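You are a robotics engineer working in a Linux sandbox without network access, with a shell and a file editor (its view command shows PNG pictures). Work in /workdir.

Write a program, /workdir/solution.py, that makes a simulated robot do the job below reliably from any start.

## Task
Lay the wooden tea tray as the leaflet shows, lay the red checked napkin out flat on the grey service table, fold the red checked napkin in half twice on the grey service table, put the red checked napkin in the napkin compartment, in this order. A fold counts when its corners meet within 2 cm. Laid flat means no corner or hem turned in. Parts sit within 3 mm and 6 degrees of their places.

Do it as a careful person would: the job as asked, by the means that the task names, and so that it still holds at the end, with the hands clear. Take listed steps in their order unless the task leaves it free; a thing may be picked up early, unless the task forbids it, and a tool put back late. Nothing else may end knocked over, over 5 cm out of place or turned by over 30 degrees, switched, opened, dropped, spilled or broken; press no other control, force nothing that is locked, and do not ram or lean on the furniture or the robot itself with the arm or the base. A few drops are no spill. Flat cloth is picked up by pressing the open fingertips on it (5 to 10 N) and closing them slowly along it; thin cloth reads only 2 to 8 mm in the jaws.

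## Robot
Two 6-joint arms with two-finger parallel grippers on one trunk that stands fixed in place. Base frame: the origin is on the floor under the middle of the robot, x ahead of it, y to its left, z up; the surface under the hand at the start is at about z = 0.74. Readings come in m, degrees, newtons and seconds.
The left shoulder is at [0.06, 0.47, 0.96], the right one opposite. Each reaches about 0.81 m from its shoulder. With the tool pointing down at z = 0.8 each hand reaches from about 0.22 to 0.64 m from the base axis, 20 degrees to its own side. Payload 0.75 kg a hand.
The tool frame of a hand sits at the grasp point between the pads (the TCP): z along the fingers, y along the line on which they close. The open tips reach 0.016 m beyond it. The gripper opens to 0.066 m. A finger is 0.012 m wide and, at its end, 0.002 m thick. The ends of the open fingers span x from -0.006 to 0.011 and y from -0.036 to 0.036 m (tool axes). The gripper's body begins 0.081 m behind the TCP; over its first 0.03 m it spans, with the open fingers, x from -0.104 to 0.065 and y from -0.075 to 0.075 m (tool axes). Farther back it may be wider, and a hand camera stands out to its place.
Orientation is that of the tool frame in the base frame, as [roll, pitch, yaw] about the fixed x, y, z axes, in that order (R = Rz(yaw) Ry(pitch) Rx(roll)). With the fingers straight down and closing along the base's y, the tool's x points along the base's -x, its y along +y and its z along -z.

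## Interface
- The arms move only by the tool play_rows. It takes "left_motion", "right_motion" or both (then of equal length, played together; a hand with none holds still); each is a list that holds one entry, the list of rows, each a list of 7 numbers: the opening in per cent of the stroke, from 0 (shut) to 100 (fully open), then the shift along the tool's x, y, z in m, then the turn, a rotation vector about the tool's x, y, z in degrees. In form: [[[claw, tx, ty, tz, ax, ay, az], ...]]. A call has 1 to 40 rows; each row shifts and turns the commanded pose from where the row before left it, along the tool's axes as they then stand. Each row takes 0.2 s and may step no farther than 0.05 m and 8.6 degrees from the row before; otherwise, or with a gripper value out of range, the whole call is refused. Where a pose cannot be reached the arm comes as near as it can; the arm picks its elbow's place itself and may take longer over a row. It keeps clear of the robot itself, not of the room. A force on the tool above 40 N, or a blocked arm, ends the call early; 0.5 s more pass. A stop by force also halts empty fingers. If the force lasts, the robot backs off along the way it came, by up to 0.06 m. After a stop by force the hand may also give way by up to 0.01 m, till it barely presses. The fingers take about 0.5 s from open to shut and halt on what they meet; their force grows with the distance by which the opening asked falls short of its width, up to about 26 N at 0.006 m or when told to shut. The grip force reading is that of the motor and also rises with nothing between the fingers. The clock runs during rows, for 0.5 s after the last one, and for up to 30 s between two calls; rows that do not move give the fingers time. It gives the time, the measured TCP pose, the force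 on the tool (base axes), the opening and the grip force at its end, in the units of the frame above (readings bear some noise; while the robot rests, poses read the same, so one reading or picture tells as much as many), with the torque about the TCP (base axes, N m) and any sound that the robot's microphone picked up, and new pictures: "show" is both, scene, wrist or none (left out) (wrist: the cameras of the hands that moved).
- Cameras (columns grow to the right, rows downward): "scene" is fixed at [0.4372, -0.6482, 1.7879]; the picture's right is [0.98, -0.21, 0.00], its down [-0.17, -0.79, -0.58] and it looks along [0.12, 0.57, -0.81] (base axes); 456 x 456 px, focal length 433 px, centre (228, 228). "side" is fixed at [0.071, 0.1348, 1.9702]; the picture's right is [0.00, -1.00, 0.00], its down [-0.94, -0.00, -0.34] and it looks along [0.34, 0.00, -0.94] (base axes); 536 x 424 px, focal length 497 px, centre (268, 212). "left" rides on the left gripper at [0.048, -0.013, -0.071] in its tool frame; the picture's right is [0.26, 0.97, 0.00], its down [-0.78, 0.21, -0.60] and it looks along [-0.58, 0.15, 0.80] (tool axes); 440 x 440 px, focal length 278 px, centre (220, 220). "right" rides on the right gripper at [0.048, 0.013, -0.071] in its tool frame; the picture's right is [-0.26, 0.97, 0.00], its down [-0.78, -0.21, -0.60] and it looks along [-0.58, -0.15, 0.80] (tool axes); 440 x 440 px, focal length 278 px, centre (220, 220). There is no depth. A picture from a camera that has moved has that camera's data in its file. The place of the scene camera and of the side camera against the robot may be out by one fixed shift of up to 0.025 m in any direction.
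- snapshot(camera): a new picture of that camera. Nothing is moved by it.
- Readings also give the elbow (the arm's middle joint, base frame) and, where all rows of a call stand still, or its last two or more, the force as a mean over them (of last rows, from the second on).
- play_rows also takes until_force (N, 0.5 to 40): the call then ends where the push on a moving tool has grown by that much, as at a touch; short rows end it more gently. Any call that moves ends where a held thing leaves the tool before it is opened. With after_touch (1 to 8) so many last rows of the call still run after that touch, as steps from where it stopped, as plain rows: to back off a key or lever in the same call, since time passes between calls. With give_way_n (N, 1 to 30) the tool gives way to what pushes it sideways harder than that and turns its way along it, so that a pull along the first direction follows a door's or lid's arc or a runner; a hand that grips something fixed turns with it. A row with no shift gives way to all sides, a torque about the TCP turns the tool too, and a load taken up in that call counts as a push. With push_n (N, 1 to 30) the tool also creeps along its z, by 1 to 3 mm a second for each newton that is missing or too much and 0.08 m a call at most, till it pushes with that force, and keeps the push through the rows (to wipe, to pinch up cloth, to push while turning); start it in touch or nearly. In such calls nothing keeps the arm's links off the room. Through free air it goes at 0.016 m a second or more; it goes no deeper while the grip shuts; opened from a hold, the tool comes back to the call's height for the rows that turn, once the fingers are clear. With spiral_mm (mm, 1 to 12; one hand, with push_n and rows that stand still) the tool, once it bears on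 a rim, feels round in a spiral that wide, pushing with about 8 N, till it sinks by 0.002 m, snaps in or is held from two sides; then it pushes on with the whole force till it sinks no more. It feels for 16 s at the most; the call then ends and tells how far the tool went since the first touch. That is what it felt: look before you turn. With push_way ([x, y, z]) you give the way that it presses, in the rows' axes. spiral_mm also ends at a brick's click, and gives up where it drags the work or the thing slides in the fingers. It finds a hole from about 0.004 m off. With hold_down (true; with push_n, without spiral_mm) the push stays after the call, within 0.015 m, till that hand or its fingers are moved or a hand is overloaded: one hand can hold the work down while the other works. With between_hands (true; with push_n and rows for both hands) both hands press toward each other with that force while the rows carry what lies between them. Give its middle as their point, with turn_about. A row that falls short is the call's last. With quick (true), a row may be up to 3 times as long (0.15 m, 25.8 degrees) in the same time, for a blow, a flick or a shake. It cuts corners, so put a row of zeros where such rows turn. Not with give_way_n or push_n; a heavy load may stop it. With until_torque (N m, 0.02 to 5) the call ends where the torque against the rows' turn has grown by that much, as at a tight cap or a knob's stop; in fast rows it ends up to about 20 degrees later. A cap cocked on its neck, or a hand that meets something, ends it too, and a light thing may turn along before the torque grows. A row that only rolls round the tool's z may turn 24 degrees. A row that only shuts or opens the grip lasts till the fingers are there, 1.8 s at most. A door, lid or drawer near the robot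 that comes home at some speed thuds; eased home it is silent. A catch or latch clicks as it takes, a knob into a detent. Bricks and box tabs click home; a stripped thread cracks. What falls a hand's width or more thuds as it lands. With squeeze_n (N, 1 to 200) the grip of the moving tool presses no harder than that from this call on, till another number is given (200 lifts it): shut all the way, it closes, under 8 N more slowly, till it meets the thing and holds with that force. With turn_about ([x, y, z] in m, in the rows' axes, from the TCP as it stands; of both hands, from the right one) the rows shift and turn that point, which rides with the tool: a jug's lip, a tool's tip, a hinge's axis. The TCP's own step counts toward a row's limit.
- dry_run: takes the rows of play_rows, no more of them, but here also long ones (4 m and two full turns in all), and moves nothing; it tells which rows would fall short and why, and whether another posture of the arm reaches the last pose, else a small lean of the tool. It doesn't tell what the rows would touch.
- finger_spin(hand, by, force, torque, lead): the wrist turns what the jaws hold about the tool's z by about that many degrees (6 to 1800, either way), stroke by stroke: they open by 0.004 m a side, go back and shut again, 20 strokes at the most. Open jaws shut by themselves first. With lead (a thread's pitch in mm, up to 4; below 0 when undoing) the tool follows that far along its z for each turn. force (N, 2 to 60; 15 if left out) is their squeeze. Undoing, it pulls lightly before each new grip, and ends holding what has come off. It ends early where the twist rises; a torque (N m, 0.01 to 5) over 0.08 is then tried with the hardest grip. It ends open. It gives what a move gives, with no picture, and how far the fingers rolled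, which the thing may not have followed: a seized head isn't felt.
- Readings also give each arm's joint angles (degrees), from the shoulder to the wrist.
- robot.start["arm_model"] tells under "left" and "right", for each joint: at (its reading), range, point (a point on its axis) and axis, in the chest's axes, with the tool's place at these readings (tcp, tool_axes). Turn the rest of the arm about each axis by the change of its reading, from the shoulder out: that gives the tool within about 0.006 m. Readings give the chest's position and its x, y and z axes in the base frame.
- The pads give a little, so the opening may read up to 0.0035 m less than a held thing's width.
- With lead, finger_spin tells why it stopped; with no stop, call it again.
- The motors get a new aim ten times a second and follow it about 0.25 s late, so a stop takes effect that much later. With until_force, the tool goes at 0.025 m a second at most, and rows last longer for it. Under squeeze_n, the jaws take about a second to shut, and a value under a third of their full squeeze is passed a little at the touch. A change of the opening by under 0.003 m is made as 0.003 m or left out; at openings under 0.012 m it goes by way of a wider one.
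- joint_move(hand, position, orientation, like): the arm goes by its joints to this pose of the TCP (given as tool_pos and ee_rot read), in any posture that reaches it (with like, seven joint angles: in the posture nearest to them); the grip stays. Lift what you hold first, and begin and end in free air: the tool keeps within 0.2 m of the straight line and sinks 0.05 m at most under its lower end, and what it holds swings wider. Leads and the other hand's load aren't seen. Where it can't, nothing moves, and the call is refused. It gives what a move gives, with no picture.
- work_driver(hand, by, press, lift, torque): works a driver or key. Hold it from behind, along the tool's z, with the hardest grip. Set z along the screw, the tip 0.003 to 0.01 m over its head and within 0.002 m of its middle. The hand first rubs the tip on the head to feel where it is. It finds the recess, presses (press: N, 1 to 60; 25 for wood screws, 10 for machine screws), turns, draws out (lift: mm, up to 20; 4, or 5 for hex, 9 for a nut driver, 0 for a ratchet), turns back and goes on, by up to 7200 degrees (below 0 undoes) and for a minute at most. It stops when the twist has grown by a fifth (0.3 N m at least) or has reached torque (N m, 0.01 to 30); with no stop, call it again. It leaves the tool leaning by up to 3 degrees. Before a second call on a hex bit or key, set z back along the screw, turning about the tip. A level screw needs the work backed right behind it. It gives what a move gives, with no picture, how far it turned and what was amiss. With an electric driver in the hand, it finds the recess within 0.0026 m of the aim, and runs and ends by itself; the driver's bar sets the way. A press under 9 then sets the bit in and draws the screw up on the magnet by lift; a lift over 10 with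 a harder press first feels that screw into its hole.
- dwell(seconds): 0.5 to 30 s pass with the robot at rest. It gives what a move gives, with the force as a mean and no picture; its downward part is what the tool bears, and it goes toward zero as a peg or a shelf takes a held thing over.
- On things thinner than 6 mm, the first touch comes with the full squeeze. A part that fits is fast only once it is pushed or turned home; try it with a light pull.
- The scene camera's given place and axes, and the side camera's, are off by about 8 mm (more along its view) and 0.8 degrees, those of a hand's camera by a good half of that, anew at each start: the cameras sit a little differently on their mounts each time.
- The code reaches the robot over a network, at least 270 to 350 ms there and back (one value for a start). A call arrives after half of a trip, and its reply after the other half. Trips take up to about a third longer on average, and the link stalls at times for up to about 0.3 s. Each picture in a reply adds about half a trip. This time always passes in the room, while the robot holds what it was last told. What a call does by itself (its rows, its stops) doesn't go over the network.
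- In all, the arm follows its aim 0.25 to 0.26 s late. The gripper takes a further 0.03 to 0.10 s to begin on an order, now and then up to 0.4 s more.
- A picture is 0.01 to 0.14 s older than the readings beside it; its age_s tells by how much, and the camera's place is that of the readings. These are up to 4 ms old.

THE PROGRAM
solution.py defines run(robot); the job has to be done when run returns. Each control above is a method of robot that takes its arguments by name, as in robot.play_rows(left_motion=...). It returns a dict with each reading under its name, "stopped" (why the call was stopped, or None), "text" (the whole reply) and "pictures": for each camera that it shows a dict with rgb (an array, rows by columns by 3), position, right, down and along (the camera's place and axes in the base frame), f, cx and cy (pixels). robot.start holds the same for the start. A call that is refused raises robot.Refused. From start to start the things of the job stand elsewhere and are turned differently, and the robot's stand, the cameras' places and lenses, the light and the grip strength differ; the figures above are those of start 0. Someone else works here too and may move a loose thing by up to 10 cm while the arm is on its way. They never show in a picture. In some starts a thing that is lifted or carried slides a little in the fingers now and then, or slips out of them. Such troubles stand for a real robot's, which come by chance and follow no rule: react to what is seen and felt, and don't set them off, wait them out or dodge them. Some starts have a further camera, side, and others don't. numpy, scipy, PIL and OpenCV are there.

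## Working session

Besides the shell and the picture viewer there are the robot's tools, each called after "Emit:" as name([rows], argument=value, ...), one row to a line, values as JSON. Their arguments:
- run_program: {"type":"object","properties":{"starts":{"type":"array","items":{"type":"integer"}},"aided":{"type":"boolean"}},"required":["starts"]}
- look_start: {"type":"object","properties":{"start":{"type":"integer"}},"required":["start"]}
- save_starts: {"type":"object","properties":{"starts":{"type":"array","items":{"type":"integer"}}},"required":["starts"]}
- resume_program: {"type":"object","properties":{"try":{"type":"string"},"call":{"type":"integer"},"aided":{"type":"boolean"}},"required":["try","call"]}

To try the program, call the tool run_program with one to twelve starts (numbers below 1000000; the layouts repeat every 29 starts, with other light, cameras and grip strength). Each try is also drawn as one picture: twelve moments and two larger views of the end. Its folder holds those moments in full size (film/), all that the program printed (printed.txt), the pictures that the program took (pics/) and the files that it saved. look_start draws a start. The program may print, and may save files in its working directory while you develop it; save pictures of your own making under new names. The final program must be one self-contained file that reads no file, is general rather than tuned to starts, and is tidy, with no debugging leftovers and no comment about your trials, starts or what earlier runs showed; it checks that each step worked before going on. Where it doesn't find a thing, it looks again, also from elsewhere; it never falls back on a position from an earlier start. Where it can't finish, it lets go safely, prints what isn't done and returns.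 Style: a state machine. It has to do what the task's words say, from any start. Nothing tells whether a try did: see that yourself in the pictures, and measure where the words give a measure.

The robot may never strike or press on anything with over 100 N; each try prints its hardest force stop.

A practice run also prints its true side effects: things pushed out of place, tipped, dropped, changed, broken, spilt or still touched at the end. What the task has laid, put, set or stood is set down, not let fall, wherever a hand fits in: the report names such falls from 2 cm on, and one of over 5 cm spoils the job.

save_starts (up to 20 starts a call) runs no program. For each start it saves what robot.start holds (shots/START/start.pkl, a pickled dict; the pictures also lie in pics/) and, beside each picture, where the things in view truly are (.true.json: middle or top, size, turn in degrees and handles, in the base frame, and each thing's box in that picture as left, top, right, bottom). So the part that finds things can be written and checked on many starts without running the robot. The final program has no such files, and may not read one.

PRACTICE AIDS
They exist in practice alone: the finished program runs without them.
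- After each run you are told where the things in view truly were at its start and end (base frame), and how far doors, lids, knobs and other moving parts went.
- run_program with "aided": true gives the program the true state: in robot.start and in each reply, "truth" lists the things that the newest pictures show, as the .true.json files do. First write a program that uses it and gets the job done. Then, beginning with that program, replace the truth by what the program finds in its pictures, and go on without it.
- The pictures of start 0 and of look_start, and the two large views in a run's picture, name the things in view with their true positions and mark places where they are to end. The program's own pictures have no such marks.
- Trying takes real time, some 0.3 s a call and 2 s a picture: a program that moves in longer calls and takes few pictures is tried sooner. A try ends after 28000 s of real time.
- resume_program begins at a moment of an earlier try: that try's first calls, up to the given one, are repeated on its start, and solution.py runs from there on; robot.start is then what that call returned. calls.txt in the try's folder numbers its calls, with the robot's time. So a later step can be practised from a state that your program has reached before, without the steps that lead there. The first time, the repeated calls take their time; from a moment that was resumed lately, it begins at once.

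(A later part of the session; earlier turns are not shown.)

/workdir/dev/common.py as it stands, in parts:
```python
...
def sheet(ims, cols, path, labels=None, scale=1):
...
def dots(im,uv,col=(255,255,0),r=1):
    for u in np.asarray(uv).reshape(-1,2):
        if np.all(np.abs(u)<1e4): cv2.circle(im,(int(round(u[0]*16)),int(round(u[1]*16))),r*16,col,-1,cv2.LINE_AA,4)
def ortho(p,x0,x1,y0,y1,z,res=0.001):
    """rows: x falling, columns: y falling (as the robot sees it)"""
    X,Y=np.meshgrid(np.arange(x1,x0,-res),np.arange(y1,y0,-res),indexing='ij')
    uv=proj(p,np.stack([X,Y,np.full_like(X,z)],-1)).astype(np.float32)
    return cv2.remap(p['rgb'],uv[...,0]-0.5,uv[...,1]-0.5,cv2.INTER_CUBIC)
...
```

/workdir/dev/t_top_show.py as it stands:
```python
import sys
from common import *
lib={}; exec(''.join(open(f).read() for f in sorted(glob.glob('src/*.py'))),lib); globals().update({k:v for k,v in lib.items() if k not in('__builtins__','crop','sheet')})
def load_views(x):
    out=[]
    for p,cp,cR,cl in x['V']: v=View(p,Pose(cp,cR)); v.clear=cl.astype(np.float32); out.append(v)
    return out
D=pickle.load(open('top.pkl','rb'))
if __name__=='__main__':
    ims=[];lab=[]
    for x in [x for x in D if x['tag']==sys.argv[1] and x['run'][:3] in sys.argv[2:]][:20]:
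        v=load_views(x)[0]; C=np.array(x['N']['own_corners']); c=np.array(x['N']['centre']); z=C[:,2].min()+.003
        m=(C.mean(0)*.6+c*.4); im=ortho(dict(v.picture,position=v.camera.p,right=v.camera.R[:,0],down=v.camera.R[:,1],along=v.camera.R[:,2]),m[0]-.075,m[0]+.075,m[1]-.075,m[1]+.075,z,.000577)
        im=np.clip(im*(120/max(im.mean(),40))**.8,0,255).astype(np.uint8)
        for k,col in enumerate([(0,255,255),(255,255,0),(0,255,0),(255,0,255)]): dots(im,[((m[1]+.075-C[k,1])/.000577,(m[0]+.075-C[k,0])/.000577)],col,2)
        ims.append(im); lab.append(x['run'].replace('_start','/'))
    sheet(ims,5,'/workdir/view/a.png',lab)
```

View /workdir/view/a.png

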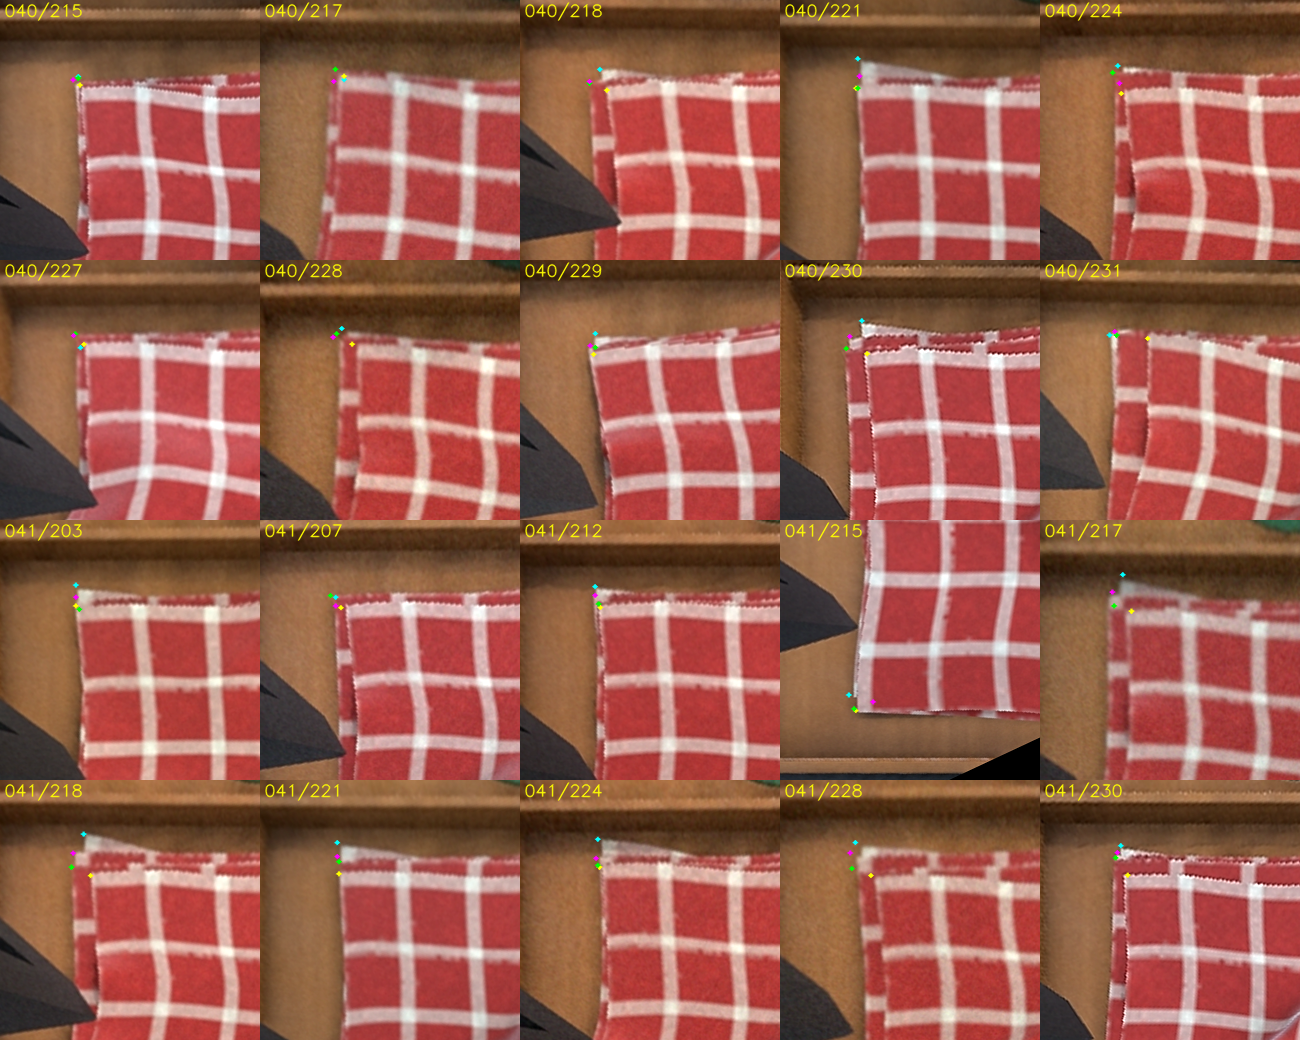

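Emit:
run_program(starts=[203,207,210,212,217,218,221,224,230,213,204,206], aided=true)

```text
start 203: the program ran to its end; ended at 240 s after 94 calls; force stops 0; side effects: none; picture: runs/045_start203/film.png
truly, at the start (base frame, m): small steel teapot middle [0.478, 0.561, 0.78], turned -167.0 degrees; tea infuser middle [0.414, 0.401, 0.764], turned 21.0 degrees; teapot lid middle [0.389, 0.273, 0.755], turned -89.0 degrees; clay cup middle [0.594, 0.275, 0.771], turned 3.0 degrees; red checked napkin middle [0.438, 0.042, 0.74], its own corners [[0.287, 0.223, 0.741], [0.26, -0.099, 0.741], [0.582, -0.131, 0.741], [0.608, 0.191, 0.741]], 100% lying open; grey service table top [0.57, 0.09, 0.74], turned -90.0 degrees; napkin compartment top [0.369, -0.255, 0.746], turned -90.0 degrees; wooden tea tray middle [0.438, -0.255, 0.753], turned -90.0 degrees
truly, at the end (base frame, m): small steel teapot middle [0.478, 0.561, 0.78], turned -167.0 degrees; tea infuser middle [0.414, 0.401, 0.764], turned 21.0 degrees; teapot lid middle [0.389, 0.273, 0.755], turned -89.0 degrees; clay cup middle [0.594, 0.275, 0.771], turned 3.0 degrees; red checked napkin middle [0.376, -0.257, 0.749], its own corners [[0.462, -0.183, 0.747], [0.449, -0.184, 0.75], [0.45, -0.184, 0.749], [0.455, -0.183, 0.748]], 27% lying open; grey service table top [0.57, 0.09, 0.74], turned -90.0 degrees; napkin compartment top [0.369, -0.255, 0.746], turned -90.0 degrees; wooden tea tray middle [0.438, -0.255, 0.753], turned -90.0 degrees
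V 0.02
Done. | real 578

start 207: the program ran to its end; ended at 264 s after 107 calls; force stops 0; side effects: none; picture: runs/045_start207/film.png
truly, at the start (base frame, m): small steel teapot middle [0.674, 0.226, 0.78], turned 164.0 degrees; tea infuser middle [0.432, 0.202, 0.764], turned 110.0 degrees; teapot lid middle [0.312, 0.279, 0.755], turned -58.0 degrees; clay cup middle [0.292, 0.39, 0.771], turned -156.0 degrees; red checked napkin middle [0.374, 0.016, 0.74], its own corners [[0.199, 0.174, 0.741], [0.218, -0.148, 0.741], [0.541, -0.136, 0.741], [0.522, 0.187, 0.741]], 100% lying open; grey service table top [0.52, 0.04, 0.74], turned -90.0 degrees; napkin compartment top [0.319, -0.305, 0.746], turned -90.0 degrees; wooden tea tray middle [0.388, -0.305, 0.753], turned -90.0 degrees; tea tray leaflet middle [0.714, -0.095, 0.873], turned -101.0 degrees
truly, at the end (base frame, m): small steel teapot middle [0.674, 0.226, 0.78], turned 164.0 degrees; tea infuser middle [0.513, 0.2, 0.764], turned 104.0 degrees; teapot lid middle [0.312, 0.279, 0.755], turned -58.0 degrees; clay cup middle [0.292, 0.39, 0.771], turned -156.0 degrees; red checked napkin middle [0.328, -0.316, 0.75], its own corners [[0.407, -0.243, 0.747], [0.4, -0.242, 0.75], [0.41, -0.24, 0.748], [0.404, -0.24, 0.747]], 26% lying open; grey service table top [0.52, 0.04, 0.74], turned -90.0 degrees; napkin compartment top [0.319, -0.305, 0.746], turned -90.0 degrees; wooden tea tray middle [0.388, -0.305, 0.753], turned -90.0 degrees
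V 0.03
Done. | real 585

start 210: the program ran to its end; ended at 318 s after 132 calls; force stops 0; side effects: none; picture: runs/045_start210/film.png
truly, at the start (base frame, m): small steel teapot middle [0.444, 0.266, 0.78], turned -73.0 degrees; tea infuser middle [0.314, 0.29, 0.764], turned 110.0 degrees; teapot lid middle [0.454, 0.403, 0.755], turned -89.0 degrees; clay cup middle [0.693, 0.258, 0.771], turned 122.0 degrees; red checked napkin middle [0.438, 0.034, 0.74], its own corners [[0.239, 0.162, 0.741], [0.31, -0.154, 0.741], [0.626, -0.089, 0.741], [0.555, 0.226, 0.741]], 100% lying open; grey service table top [0.52, 0.04, 0.74], turned -90.0 degrees; napkin compartment top [0.319, -0.305, 0.746], turned -90.0 degrees; wooden tea tray middle [0.388, -0.305, 0.753], turned -90.0 degrees; tea tray leaflet middle [0.751, -0.067, 0.873], turned -90.0 degrees
truly, at the end (base frame, m): small steel teapot middle [0.457, 0.263, 0.78], turned -50.0 degrees; tea infuser middle [0.314, 0.29, 0.764], turned 110.0 degrees; teapot lid middle [0.454, 0.403, 0.755], turned -89.0 degrees; clay cup middle [0.693, 0.258, 0.771], turned 122.0 degrees; red checked napkin middle [0.326, -0.312, 0.75], its own corners [[0.399, -0.231, 0.747], [0.394, -0.239, 0.75], [0.402, -0.233, 0.749], [0.397, -0.231, 0.748]], 26% lying open; grey service table top [0.52, 0.04, 0.74], turned -90.0 degrees; napkin compartment top [0.319, -0.305, 0.746], turned -90.0 degrees; wooden tea tray middle [0.388, -0.305, 0.753], turned -90.0 degrees
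V 0.02
Done. | real 689

start 212: the program ran to its end; ended at 275 s after 116 calls; force stops 0; side effects: none; picture: runs/045_start212/film.png
truly, at the start (base frame, m): small steel teapot middle [0.533, 0.534, 0.78], turned -125.0 degrees; tea infuser middle [0.425, 0.307, 0.764], turned 35.0 degrees; teapot lid middle [0.285, 0.337, 0.755], turned 0.0 degrees; clay cup middle [0.36, 0.516, 0.771], turned 153.0 degrees; red checked napkin middle [0.439, 0.065, 0.74], its own corners [[0.236, 0.186, 0.741], [0.317, -0.126, 0.741], [0.631, -0.052, 0.741], [0.55, 0.261, 0.741]], 100% lying open; grey service table top [0.57, 0.09, 0.74], turned -90.0 degrees; napkin compartment top [0.369, -0.255, 0.746], turned -90.0 degrees; wooden tea tray middle [0.438, -0.255, 0.753], turned -90.0 degrees
truly, at the end (base frame, m): small steel teapot middle [0.533, 0.534, 0.78], turned -125.0 degrees; tea infuser middle [0.425, 0.307, 0.764], turned 35.0 degrees; teapot lid middle [0.285, 0.337, 0.755], turned 0.0 degrees; clay cup middle [0.36, 0.516, 0.771], turned 153.0 degrees; red checked napkin middle [0.369, -0.248, 0.749], its own corners [[0.448, -0.171, 0.747], [0.439, -0.184, 0.75], [0.44, -0.168, 0.749], [0.446, -0.169, 0.747]], 27% lying open; grey service table top [0.57, 0.09, 0.74], turned -90.0 degrees; napkin compartment top [0.369, -0.255, 0.746], turned -90.0 degrees; wooden tea tray middle [0.438, -0.255, 0.753], turned -90.0 degrees
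V 0.03
Done. | real 649

start 217: the program ran to its end; ended at 259 s after 105 calls; force stops 0; side effects: none; picture: runs/045_start217/film.png
truly, at the start (base frame, m): small steel teapot middle [0.459, 0.448, 0.78], turned -82.0 degrees; tea infuser middle [0.294, 0.391, 0.764], turned 102.0 degrees; teapot lid middle [0.433, 0.311, 0.755], turned 35.0 degrees; clay cup middle [0.323, 0.486, 0.771], turned -23.0 degrees; red checked napkin middle [0.386, 0.087, 0.74], its own corners [[0.193, 0.219, 0.729], [0.252, -0.097, 0.741], [0.57, -0.041, 0.741], [0.509, 0.276, 0.741]], 100% lying open; grey service table top [0.57, 0.09, 0.74], turned -90.0 degrees; napkin compartment top [0.369, -0.255, 0.746], turned -90.0 degrees; wooden tea tray middle [0.438, -0.255, 0.753], turned -90.0 degrees; tea tray leaflet middle [0.756, -0.062, 0.873], turned -95.0 degrees
truly, at the end (base frame, m): small steel teapot middle [0.459, 0.448, 0.78], turned -82.0 degrees; tea infuser middle [0.294, 0.391, 0.764], turned 102.0 degrees; teapot lid middle [0.433, 0.311, 0.755], turned 35.0 degrees; clay cup middle [0.323, 0.486, 0.771], turned -23.0 degrees; red checked napkin middle [0.363, -0.26, 0.749], its own corners [[0.439, -0.177, 0.747], [0.423, -0.177, 0.749], [0.43, -0.177, 0.749], [0.43, -0.178, 0.748]], 27% lying open; grey service table top [0.57, 0.09, 0.74], turned -90.0 degrees; napkin compartment top [0.369, -0.255, 0.746], turned -90.0 degrees; wooden tea tray middle [0.438, -0.255, 0.753], turned -90.0 degrees
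V 0.02
Done. | real 590

start 218: the program ran to its end; ended at 249 s after 100 calls; force stops 0; side effects: none; picture: runs/045_start218/film.png
truly, at the start (base frame, m): small steel teapot middle [0.591, 0.38, 0.78], turned -140.0 degrees; tea infuser middle [0.345, 0.328, 0.764], turned -103.0 degrees; teapot lid middle [0.457, 0.404, 0.755], turned -177.0 degrees; clay cup middle [0.439, 0.546, 0.771], turned 44.0 degrees; red checked napkin middle [0.467, 0.069, 0.74], its own corners [[0.267, 0.196, 0.741], [0.339, -0.119, 0.741], [0.655, -0.053, 0.746], [0.583, 0.262, 0.741]], 100% lying open; grey service table top [0.57, 0.09, 0.74], turned -90.0 degrees; napkin compartment top [0.369, -0.255, 0.746], turned -90.0 degrees; wooden tea tray middle [0.438, -0.255, 0.753], turned -90.0 degrees
truly, at the end (base frame, m): small steel teapot middle [0.591, 0.38, 0.78], turned -140.0 degrees; tea infuser middle [0.345, 0.328, 0.764], turned -103.0 degrees; teapot lid middle [0.457, 0.404, 0.755], turned -177.0 degrees; clay cup middle [0.439, 0.546, 0.771], turned 44.0 degrees; red checked napkin middle [0.364, -0.26, 0.751], its own corners [[0.446, -0.182, 0.747], [0.43, -0.191, 0.75], [0.433, -0.179, 0.749], [0.439, -0.18, 0.748]], 26% lying open; grey service table top [0.57, 0.09, 0.74], turned -90.0 degrees; napkin compartment top [0.369, -0.255, 0.746], turned -90.0 degrees; wooden tea tray middle [0.438, -0.255, 0.753], turned -90.0 degrees
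V 0.03
Done. | real 591

start 221: the program ran to its end; ended at 286 s after 116 calls; force stops 0; side effects: none; picture: runs/045_start221/film.png
truly, at the start (base frame, m): small steel teapot middle [0.497, 0.481, 0.78], turned 83.0 degrees; tea infuser middle [0.475, 0.278, 0.764], turned 87.0 degrees; teapot lid middle [0.439, 0.614, 0.755], turned -130.0 degrees; clay cup middle [0.295, 0.311, 0.771], turned -60.0 degrees; red checked napkin middle [0.394, 0.062, 0.74], its own corners [[0.315, 0.284, 0.741], [0.189, -0.007, 0.715], [0.465, -0.132, 0.771], [0.604, 0.142, 0.741]], 100% lying open; grey service table top [0.57, 0.09, 0.74], turned -90.0 degrees; napkin compartment top [0.369, -0.255, 0.746], turned -90.0 degrees; wooden tea tray middle [0.438, -0.255, 0.753], turned -90.0 degrees
truly, at the end (base frame, m): small steel teapot middle [0.497, 0.481, 0.78], turned 83.0 degrees; tea infuser middle [0.475, 0.278, 0.764], turned 87.0 degrees; teapot lid middle [0.439, 0.614, 0.755], turned -130.0 degrees; clay cup middle [0.295, 0.311, 0.771], turned -60.0 degrees; red checked napkin middle [0.372, -0.266, 0.75], its own corners [[0.45, -0.189, 0.747], [0.443, -0.191, 0.75], [0.446, -0.188, 0.749], [0.444, -0.189, 0.748]], 26% lying open; grey service table top [0.57, 0.09, 0.74], turned -90.0 degrees; napkin compartment top [0.369, -0.255, 0.746], turned -90.0 degrees; wooden tea tray middle [0.438, -0.255, 0.753], turned -90.0 degrees
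V 0.02
Done. | real 611

start 224: the program ran to its end; ended at 245 s after 96 calls; force stops 0; side effects: none; picture: runs/045_start224/film.png
truly, at the start (base frame, m): small steel teapot middle [0.551, 0.509, 0.78], turned -7.0 degrees; tea infuser middle [0.471, 0.34, 0.764], turned 47.0 degrees; teapot lid middle [0.632, 0.29, 0.755], turned 68.0 degrees; clay cup middle [0.289, 0.48, 0.771], turned 123.0 degrees; red checked napkin middle [0.452, 0.127, 0.74], its own corners [[0.279, 0.287, 0.741], [0.294, -0.035, 0.741], [0.617, -0.027, 0.741], [0.602, 0.296, 0.741]], 100% lying open; grey service table top [0.57, 0.09, 0.74], turned -90.0 degrees; napkin compartment top [0.369, -0.255, 0.746], turned -90.0 degrees; wooden tea tray middle [0.438, -0.255, 0.753], turned -90.0 degrees
truly, at the end (base frame, m): small steel teapot middle [0.551, 0.509, 0.78], turned -7.0 degrees; tea infuser middle [0.471, 0.34, 0.764], turned 47.0 degrees; teapot lid middle [0.632, 0.29, 0.755], turned 68.0 degrees; clay cup middle [0.289, 0.48, 0.771], turned 123.0 degrees; red checked napkin middle [0.374, -0.261, 0.75], its own corners [[0.455, -0.183, 0.747], [0.44, -0.186, 0.75], [0.445, -0.181, 0.749], [0.447, -0.181, 0.748]], 27% lying open; grey service table top [0.57, 0.09, 0.74], turned -90.0 degrees; napkin compartment top [0.369, -0.255, 0.746], turned -90.0 degrees; wooden tea tray middle [0.438, -0.255, 0.753], turned -90.0 degrees
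V 0.03
Done. | real 565

start 230: the program ran to its end; ended at 246 s after 96 calls; force stops 0; side effects: none; picture: runs/045_start230/film.png
truly, at the start (base frame, m): small steel teapot middle [0.645, 0.434, 0.78], turned -173.0 degrees; tea infuser middle [0.492, 0.446, 0.764], turned -17.0 degrees; teapot lid middle [0.299, 0.42, 0.755], turned -92.0 degrees; clay cup middle [0.571, 0.315, 0.771], turned 63.0 degrees; red checked napkin middle [0.411, 0.093, 0.74], its own corners [[0.216, 0.228, 0.741], [0.276, -0.09, 0.741], [0.595, -0.036, 0.741], [0.535, 0.281, 0.741]], 100% lying open; grey service table top [0.57, 0.09, 0.74], turned -90.0 degrees; napkin compartment top [0.369, -0.255, 0.746], turned -90.0 degrees; wooden tea tray middle [0.438, -0.255, 0.753], turned -90.0 degrees
truly, at the end (base frame, m): small steel teapot middle [0.645, 0.434, 0.78], turned -173.0 degrees; tea infuser middle [0.492, 0.446, 0.764], turned -17.0 degrees; teapot lid middle [0.299, 0.42, 0.755], turned -92.0 degrees; clay cup middle [0.571, 0.315, 0.771], turned 63.0 degrees; red checked napkin middle [0.375, -0.265, 0.749], its own corners [[0.46, -0.187, 0.747], [0.441, -0.194, 0.75], [0.446, -0.184, 0.749], [0.45, -0.184, 0.748]], 27% lying open; grey service table top [0.57, 0.09, 0.74], turned -90.0 degrees; napkin compartment top [0.369, -0.255, 0.746], turned -90.0 degrees; wooden tea tray middle [0.438, -0.255, 0.753], turned -90.0 degrees
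V 0.02
Done. | real 559

start 213: the program ran to its end; ended at 254 s after 97 calls; force stops 0; side effects: none; picture: runs/045_start213/film.png
truly, at the start (base frame, m): small steel teapot middle [0.668, 0.233, 0.78], turned 18.0 degrees; tea infuser middle [0.474, 0.214, 0.764], turned -36.0 degrees; teapot lid middle [0.388, 0.38, 0.755], turned 98.0 degrees; clay cup middle [0.506, 0.352, 0.771], turned -106.0 degrees; red checked napkin middle [0.382, -0.008, 0.74], its own corners [[0.198, 0.141, 0.741], [0.233, -0.18, 0.741], [0.555, -0.151, 0.741], [0.52, 0.17, 0.741]], 100% lying open; grey service table top [0.52, 0.04, 0.74], turned -90.0 degrees; napkin compartment top [0.319, -0.305, 0.746], turned -90.0 degrees; wooden tea tray middle [0.388, -0.305, 0.753], turned -90.0 degrees
truly, at the end (base frame, m): small steel teapot middle [0.668, 0.233, 0.78], turned 18.0 degrees; tea infuser middle [0.516, 0.213, 0.764], turned -43.0 degrees; teapot lid middle [0.388, 0.38, 0.755], turned 98.0 degrees; clay cup middle [0.506, 0.352, 0.771], turned -106.0 degrees; red checked napkin middle [0.319, -0.308, 0.749], its own corners [[0.399, -0.229, 0.747], [0.392, -0.233, 0.749], [0.395, -0.234, 0.749], [0.393, -0.23, 0.748]], 27% lying open; grey service table top [0.52, 0.04, 0.74], turned -90.0 degrees; napkin compartment top [0.319, -0.305, 0.746], turned -90.0 degrees; wooden tea tray middle [0.388, -0.305, 0.753], turned -90.0 degrees
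V 0.03
Done. | real 581

start 204: the program ran to its end; ended at 213 s after 86 calls; force stops 0; side effects: none; picture: runs/045_start204/film.png
truly, at the start (base frame, m): small steel teapot middle [0.582, 0.383, 0.78], turned -118.0 degrees; tea infuser middle [0.389, 0.274, 0.764], turned -2.0 degrees; teapot lid middle [0.504, 0.215, 0.755], turned 153.0 degrees; clay cup middle [0.332, 0.457, 0.771], turned 33.0 degrees; red checked napkin middle [0.413, 0.005, 0.74], its own corners [[0.242, 0.167, 0.741], [0.253, -0.156, 0.741], [0.576, -0.151, 0.741], [0.564, 0.172, 0.741]], 100% lying open; grey service table top [0.57, 0.04, 0.74], turned -90.0 degrees; napkin compartment top [0.369, -0.305, 0.746], turned -90.0 degrees; wooden tea tray middle [0.438, -0.305, 0.753], turned -90.0 degrees
truly, at the end (base frame, m): small steel teapot middle [0.582, 0.383, 0.78], turned -118.0 degrees; tea infuser middle [0.389, 0.274, 0.764], turned -2.0 degrees; teapot lid middle [0.504, 0.215, 0.755], turned 153.0 degrees; clay cup middle [0.332, 0.457, 0.771], turned 33.0 degrees; red checked napkin middle [0.367, -0.298, 0.749], its own corners [[0.447, -0.22, 0.747], [0.438, -0.228, 0.75], [0.44, -0.218, 0.749], [0.445, -0.219, 0.747]], 26% lying open; grey service table top [0.57, 0.04, 0.74], turned -90.0 degrees; napkin compartment top [0.369, -0.305, 0.746], turned -90.0 degrees; wooden tea tray middle [0.438, -0.305, 0.753], turned -90.0 degrees
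V 0.02
Done. | real 508

start 206: the program ran to its end; ended at 230 s after 93 calls; force stops 0; side effects: none; picture: runs/045_start206/film.png
truly, at the start (base frame, m): small steel teapot middle [0.762, 0.454, 0.78], turned 132.0 degrees; tea infuser middle [0.436, 0.349, 0.764], turned -46.0 degrees; teapot lid middle [0.539, 0.218, 0.755], turned -156.0 degrees; clay cup middle [0.579, 0.334, 0.771], turned -178.0 degrees; red checked napkin middle [0.46, 0.023, 0.74], its own corners [[0.298, 0.195, 0.741], [0.291, -0.128, 0.741], [0.613, -0.142, 0.741], [0.621, 0.181, 0.741]], 100% lying open; grey service table top [0.62, 0.04, 0.74], turned -90.0 degrees; napkin compartment top [0.419, -0.305, 0.746], turned -90.0 degrees
truly, at the end (base frame, m): small steel teapot middle [0.762, 0.454, 0.78], turned 132.0 degrees; tea infuser middle [0.436, 0.349, 0.764], turned -46.0 degrees; teapot lid middle [0.539, 0.218, 0.755], turned -156.0 degrees; clay cup middle [0.579, 0.334, 0.771], turned -178.0 degrees; red checked napkin middle [0.414, -0.316, 0.751], its own corners [[0.466, -0.242, 0.747], [0.491, -0.239, 0.748], [0.502, -0.241, 0.747], [0.486, -0.237, 0.747]], 26% lying open; grey service table top [0.62, 0.04, 0.74], turned -90.0 degrees; napkin compartment top [0.419, -0.305, 0.746], turned -90.0 degrees; wooden tea tray middle [0.488, -0.305, 0.753], turned -90.0 degrees
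V 0.03
Done. | real 511
```

```bash
cd /workdir/dev; python3 t_all.py 045; python3 t_stage.py 045; python3 t_top_data.py 045; grep -h "held w\|shut w" ../runs/045_start206/out.txt; cat ../runs/045_start206/out.txt | cut -c1-170
```

```text
045/203 F1  -7   5  -3   5 st 12 | a   2   0  -1  -2 b  -7   0   4   3 M 10 | a   8   1  -4  -5 b   1   1  -1  -1 M 13 | 0-1:   4   4  13
045/204 F1  -9   5  -3   5 st 12 | a  -1   3   1  -4 b  -5  -2   3   4 M 10 | a   5   3  -2  -5 b   1   2   3  -7 M 12 | 0-1:   3   1   9
045/206 F1  -8   5   0   5 st 14 | a -17  -1  16   2 b -20   4   5  11 M 42 | a -20  -0  16   5 b  -2   3  -2   1 M 36 | 0-1: -19 -19 -25
045/207 F1  -7   4  -1   4 st 14 | a   1  -2   6  -6 b  -5   0   2   2 M 12 | a   2  -1   5  -5 b  -2   1   1  -1 M 10 | 0-1:   7   2   7
045/210 F1  -7   4   2   5 st 14 | a  -2  -2   6  -2 b  -3  -1   3   1 M  9 | a   1  -1   4  -4 b   2   3   0  -5 M 10 | 0-1:   1   0   5
045/212 F1  -7   2  -1   5 st 12 | a   0   1   2  -4 b  -6   0   3   2 M  9 | a   5   3  -3  -4 b   2   4   5 -11 M 17 | 0-1:   4   6   9
045/213 F1  -8   3  -2   5 st 14 | a  -1  -3   6  -1 b  -2  -0  -1   3 M  9 | a   4  -2   0  -3 b   2   2  -3  -1 M  8 | 0-1:   0  -2   7
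045/217 F1  -9   5  -2   6 st 13 | a   4  -2   1  -2 b  -6   0   4   2 M 10 | a   8  -1  -0  -7 b  -1  -1   0   1 M 16 | 0-1:   6  17  16
045/218 F1 -11   2   4   4 st 14 | a   3  -2   2  -3 b  -9   2   6   2 M 15 | a   9   2  -4  -7 b   1   3   4  -8 M 19 | 0-1:   6   6  16
045/221 F1 -10   7  -1   5 st 12 | a   2  -2   2  -3 b  -6  -2   4   4 M 10 | a   4  -2   0  -3 b   0   0   1  -2 M  8 | 0-1:   5   2   7
045/224 F1  -6   6  -1   5 st 12 | a   2  -2  -1   0 b  -8   2   5   1 M 13 | a   8   0  -2  -7 b  -1   2   2  -3 M 16 | 0-1:   2   4  15
045/230 F1  -8   6  -1   6 st 12 | a   5  -1  -0  -3 b  -7  -2   6   2 M 14 | a  11   1  -3  -8 b   0   3   3  -7 M 20 | 0-1:   8   6  19
11 order 0 3 2 1
   table a [ 1.4 -1.   2.3 -2.7] sd [2.  1.8 2.4 1.5]  b [-5.7 -0.1  3.6  2.3] sd [2.  1.4 1.8 0.8]  0-1 a 4.1 sd 2.5
   wheel a [ 1.7 -1.6  2.3 -2.5] sd [2.3 2.5 2.2 3. ]  b [-5.4  0.5  3.8  1.1] sd [2.2 1.2 1.5 2.1]  0-1 a 4.2 sd 4.7
    tray a [ 5.9  0.3 -0.9 -5.3] sd [3.  1.6 2.9 1.8]  b [ 0.6  1.8  1.6 -4. ] sd [1.3 1.3 2.1 3.5]  0-1 a 11.3 sd 4.5
 d wheel a [ 0.3 -0.6  0.   0.2] sd [1.  1.5 1.2 3.1]  b [ 0.3  0.6  0.2 -1.1] sd [0.7 0.9 0.8 2. ]  0-1 a 0.1 sd 4.0
  d stow a [ 4.2  1.9 -3.2 -2.9] sd [1.7 1.7 1.6 2.6]  b [ 6.   1.3 -2.2 -5.1] sd [1.9 1.9 1.7 4.3]  0-1 a 7.1 sd 3.9
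268
   shut w 30 22 drift 0.1 -1.2
   shut w 40 18 drift -0.6 0.1
   held w 37 18
  saw6 c 460,23 yaw -2 size 335,330 sides 326,325,326,324 area 0.996 hid 0.00 | T c 460,23 top 2 open 1.0 sides 323,323,322,323
   drag left 131,135 20 by 6,-21
   drag right 131,-111 30 by 12,-21
  saw6 c 472,8 yaw -4 size 333,329 sides 322,324,326,323 area 0.990 hid 0.00 | T c 473,8 top 2 open 1.0 sides 320,323,324,322
   end left reach 8.5 strip 3.0 offset 3.0 1
   end right reach 21.0 strip 25.0 offset -4.5 1
   land 0.9 0.5
   shut w 30 22 drift 0.1 -1.2
  saw2 c 392,65 yaw 0 size 171,328 sides 164,328,162,314 area 0.502 hid 0.00 | T c 393,63 top 16 open 0.53 -8,5 | 0,5
   end left reach 1.0 strip 20.0 offset 1.0 1
   end right reach 13.5 strip 14.5 offset 1.3 1
   land 1.0 0.1
   balanced 0.8 0.2 along 0.3 0.6 (4, 20)
   shut w 40 18 drift -0.6 0.1
   stripes 19,-26
   held w 37 18
  saw2 c 400,81 yaw 0 size 173,174 sides 164,161,159,162 area 0.251 hid 0.00 | T c 395,87 top 33 open 0.27 14,25 | 15,-5 | -17,-3 MAX 42
  tray 1.00 [[0.5, -0.0, -0.5], [0.6, -0.0, -0.7]]
  saw3 c 417,31 yaw 4 size 163,177 sides 160,168,155,159 area 0.244 hid 0.00 | T c 412,21 top 33 open 0.27 -26,14 | 6,14 | 3,-17 MAX 42
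   shovel True gap 21 fw -0 [-0.   -0.07 -1.  ] [-0.   -1.    0.07]
   in [ 5.4 11.7  0.8]
   spine w 25
  saw2 c 420,-309 yaw -2 size 164,165 sides 159,162,160,158 area 0.232 hid 0.00 | T c 414,-316 top 40 open 0.26 20,5 | 11,-2 | -16,4 MAX 36
  in box 3,-3 tray 2,1
  beyond -18,-28 folded True
Done.
```

```bash
cd /workdir/dev; python3 t_all.py 035 036 037 038 040 041 043 044 045 | python3 -c "
import sys,re
n=0
for l in sys.stdin:
    m=re.findall(r'M\s*(\d+)',l)
    if m: n+=1
    if m and max(map(int,m))>19: print(l.split('| 0-1')[0])
print(n)"
```

```text
035/169 F1  -1   3   1   7 st 18 | a  -2  -3   4   2 b -12   5   9  -2 M 22 | a   9  -6   0  -3 b  -7   6   4  -3 M 19 
035/171 F1  -7   9  -3   8 st 18 | a   3  -5   0   2 b  -2   2   9  -9 M 18 | a   9  -0  -4  -5 b   3   5   4 -12 M 21 
035/179 F1  -8   4  -6   9 st  6 | a  -4 -14  -0  19 b   1   3   9 -12 M 36 | a   1 -12  -2  13 b   5   5   5 -14 M 31 
035/188 F1  -6   7  -1   7 st 12 | a  13  -5 -11   3 b -14 -11  25   0 M 45 | a  16  -2 -12  -2 b -10 -10  21  -2 M 42 
035/192 F1  -7  12  -1   7 st 10 | a  -2   4   1  -3 b  -1 -13   9   5 M 22 | a   1   3  -1  -3 b   5  -8   8  -5 M 16 
/035/38 F1  -8   1   4   5 st 16 | a  79 -86 -67  73 b -43 -14 100 -43 M205 | a  57 -74 -36  53 b -74  68  80 -73 M194 
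/035/44 F1  -7   1   0   7 st 13 | a  -5 -11   7  10 b   3  -4   9  -9 M 22 | a  -1  -9   8   2 b   4  -4  10 -11 M 23 
036/130 F1 -10   5  -3   5 st 12 | a   7   0  -5  -3 b  -7   1   3   3 M 16 | a  13   2  -9  -6 b  -0   0   1  -1 M 21 
037/205 F1  -6   3   3   6 st 15 | a  -2   1   4  -2 b  -5   2   3  -1 M 10 | a -179  54  63  62 b -55  23  22  11 M255 
037/207 F1  -9   4  -4   2 st 14 | a -19  11  11  -3 b  -1  -3  -1   4 M 30 | a -18  10   9  -1 b   3  -0  -3   0 M 28 
037/212 F1  -5   4  -1   7 st 14 | a -10  -1   8   3 b  -7   0   5   2 M 21 | a  -1  -2   3  -0 b  -1  -1   0   1 M  4 
038/204 F1  -7   6  -3   6 st 13 | a  72 -94 -43  65 b -34  -6  71 -31 M168 
038/205 F1   1   2   3   4 st 20 | a -11  -9  23  -2 b   2   8 -14   4 M 40 | a  -5  -8  20  -7 b   6   7 -12  -2 M 35 
038/206 F1  -5   6   1   5 st 17 | a -29  -2  15  16 b  -2   3   7  -9 M 46 | a -19  -3  12  11 b  -0   4   2  -6 M 31 
038/211 F1  -5   7  -4   8 st 12 | a -19  -2  12   9 b -15   5   8   2 M 38 | a  -6  -2   3   4 b -20   8   6   7 M 29 
040/227 F1  -2   7  -2  13 st 15 | a -14   7   9  -1 b  -2  -0   4  -1 M 24 | a  -4   3   4  -2 b  -1   3   2  -3 M  9 
040/231 F1 -10   1   3   1 st 14 | a  -2  -0   1   2 b   0   1   8  -9 M 17 | a  -0   2  -0  -1 b   7   4   3 -15 M 22 
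041/209 F1  -8  14  -8  12 st  6 | a  72 -95 -40  63 b -37  -7  72 -28 M170 
041/217 F1 -10   5  -3   6 st 12 | a   7  -2  -1  -3 b  -6   1   3   1 M 13 | a  12   2  -6  -8 b  -1   5   3  -7 M 22 
041/218 F1 -10   2   5   5 st 14 | a   5  -0   1  -6 b  -8   0   5   2 M 15 | a  14   2  -6 -10 b  -2   4   5  -6 M 25 
041/228 F1  -4   3   1   7 st 14 | a   5   2  -1  -7 b  -6   2   4   0 M 14 | a  10   4  -5  -9 b   1   4   3  -8 M 21 
041/231 F1  -6  -5   6   1 st 16 | a -27   6  16   5 b  -4   2   3  -0 M 43 | a -26   3  14   8 b   2   1  -2  -1 M 40 
043/204 F1  -4   7  -1   6 st 14 | a   9   1  -1  -9 b  -7   1   4   2 M 20 | a   9   2  -3  -7 b   0   2  -0  -2 M 17 
043/212 F1  -5   4   4   6 st 18 | a  -9 -10  17   1 b  -1   0  -1   1 M 27 | a  -8 -11  17   2 b   2   1  -3  -0 M 28 
043/218 F1  -2   6   1   9 st 16 | a   3 -10  13  -6 b -11   0   2   8 M 24 | a   7  -9  10  -8 b  -9   1   1   7 M 22 
043/221 F1  -3  14  -9  13 st 12 | a  -2  12  -7  -3 b  -4 -18  19   3 M 42 | a   3  11  -9  -5 b   1 -18  17   0 M 41 
043/224 F1  -1   8  -1   8 st 14 | a   3   7   3 -14 b  -5  -7   4   8 M 26 | a   5   6   1 -11 b   2  -0  -1  -0 M 17 
044/213 F1  -8   2  -1   4 st 14 | a  -1 -14   8   7 b  -5   0   4   1 M 22 | a   4 -15   6   4 b   3  -1   6  -7 M 22 
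044/218 F1  -9   3   1   6 st 14 | a   2  -6  -5   9 b  -4   1   7  -5 M 19 | a   3  -5  -6   8 b   6   4   4 -14 M 22 
044/221 F1  -7   7  -2   5 st 12 | a  14   1  -8  -8 b   7  -3  -2  -2 M 24 
044/224 F1  -4   5  -2   7 st 14 | a  -4   6   7  -8 b  -5  -6   4   8 M 20 | a  -3   4   5  -6 b   2  -0  -1  -1 M 11 
044/230 F1  -8   4  -1   5 st 12 | a   3   9  -2 -10 b  -4   0   2   1 M 19 | a   7   9  -5 -12 b   1  -1  -0   0 M 21 
045/206 F1  -8   5   0   5 st 14 | a -17  -1  16   2 b -20   4   5  11 M 42 | a -20  -0  16   5 b  -2   3  -2   1 M 36 
045/230 F1  -8   6  -1   6 st 12 | a   5  -1  -0  -3 b  -7  -2   6   2 M 14 | a  11   1  -3  -8 b   0   3   3  -7 M 20 
102
```

```bash
cd /workdir/dev; cat > t_tk.py <<'EOF'
import sys
from t_top_show import *
ims=[];lab=[]
for a in sys.argv[2:]:
  for x in [x for x in D if x['run']==a.replace('/','_start') and x['tag'] in sys.argv[1].split(',')]:
    v=load_views(x)[0]; C=np.array(x['N']['own_corners']); m=np.array(x['N']['centre']); z=C[:,2].min()+.003; h=.11; r=.0005
    im=ortho(dict(v.picture,position=v.camera.p,right=v.camera.R[:,0],down=v.camera.R[:,1],along=v.camera.R[:,2]),m[0]-h,m[0]+h,m[1]-h,m[1]+h,z,r)
    im=np.clip(im*(120/max(im.mean(),40))**.8,0,255).astype(np.uint8)
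    for k,col in enumerate([(0,255,255),(255,255,0),(0,255,0),(255,0,255)]): dots(im,[((m[1]+h-C[k,1])/r,(m[0]+h-C[k,0])/r)],col,3)
    ims.append(im); lab.append(a+' '+x['tag'][6:])
sheet(ims,3,'/workdir/view/a.png',lab)
EOF
python3 t_top_data.py 037 038; python3 t_tk.py check_second_fold,check_turn,check_napkin 045/206 038/206 041/231
```

```text
268
```

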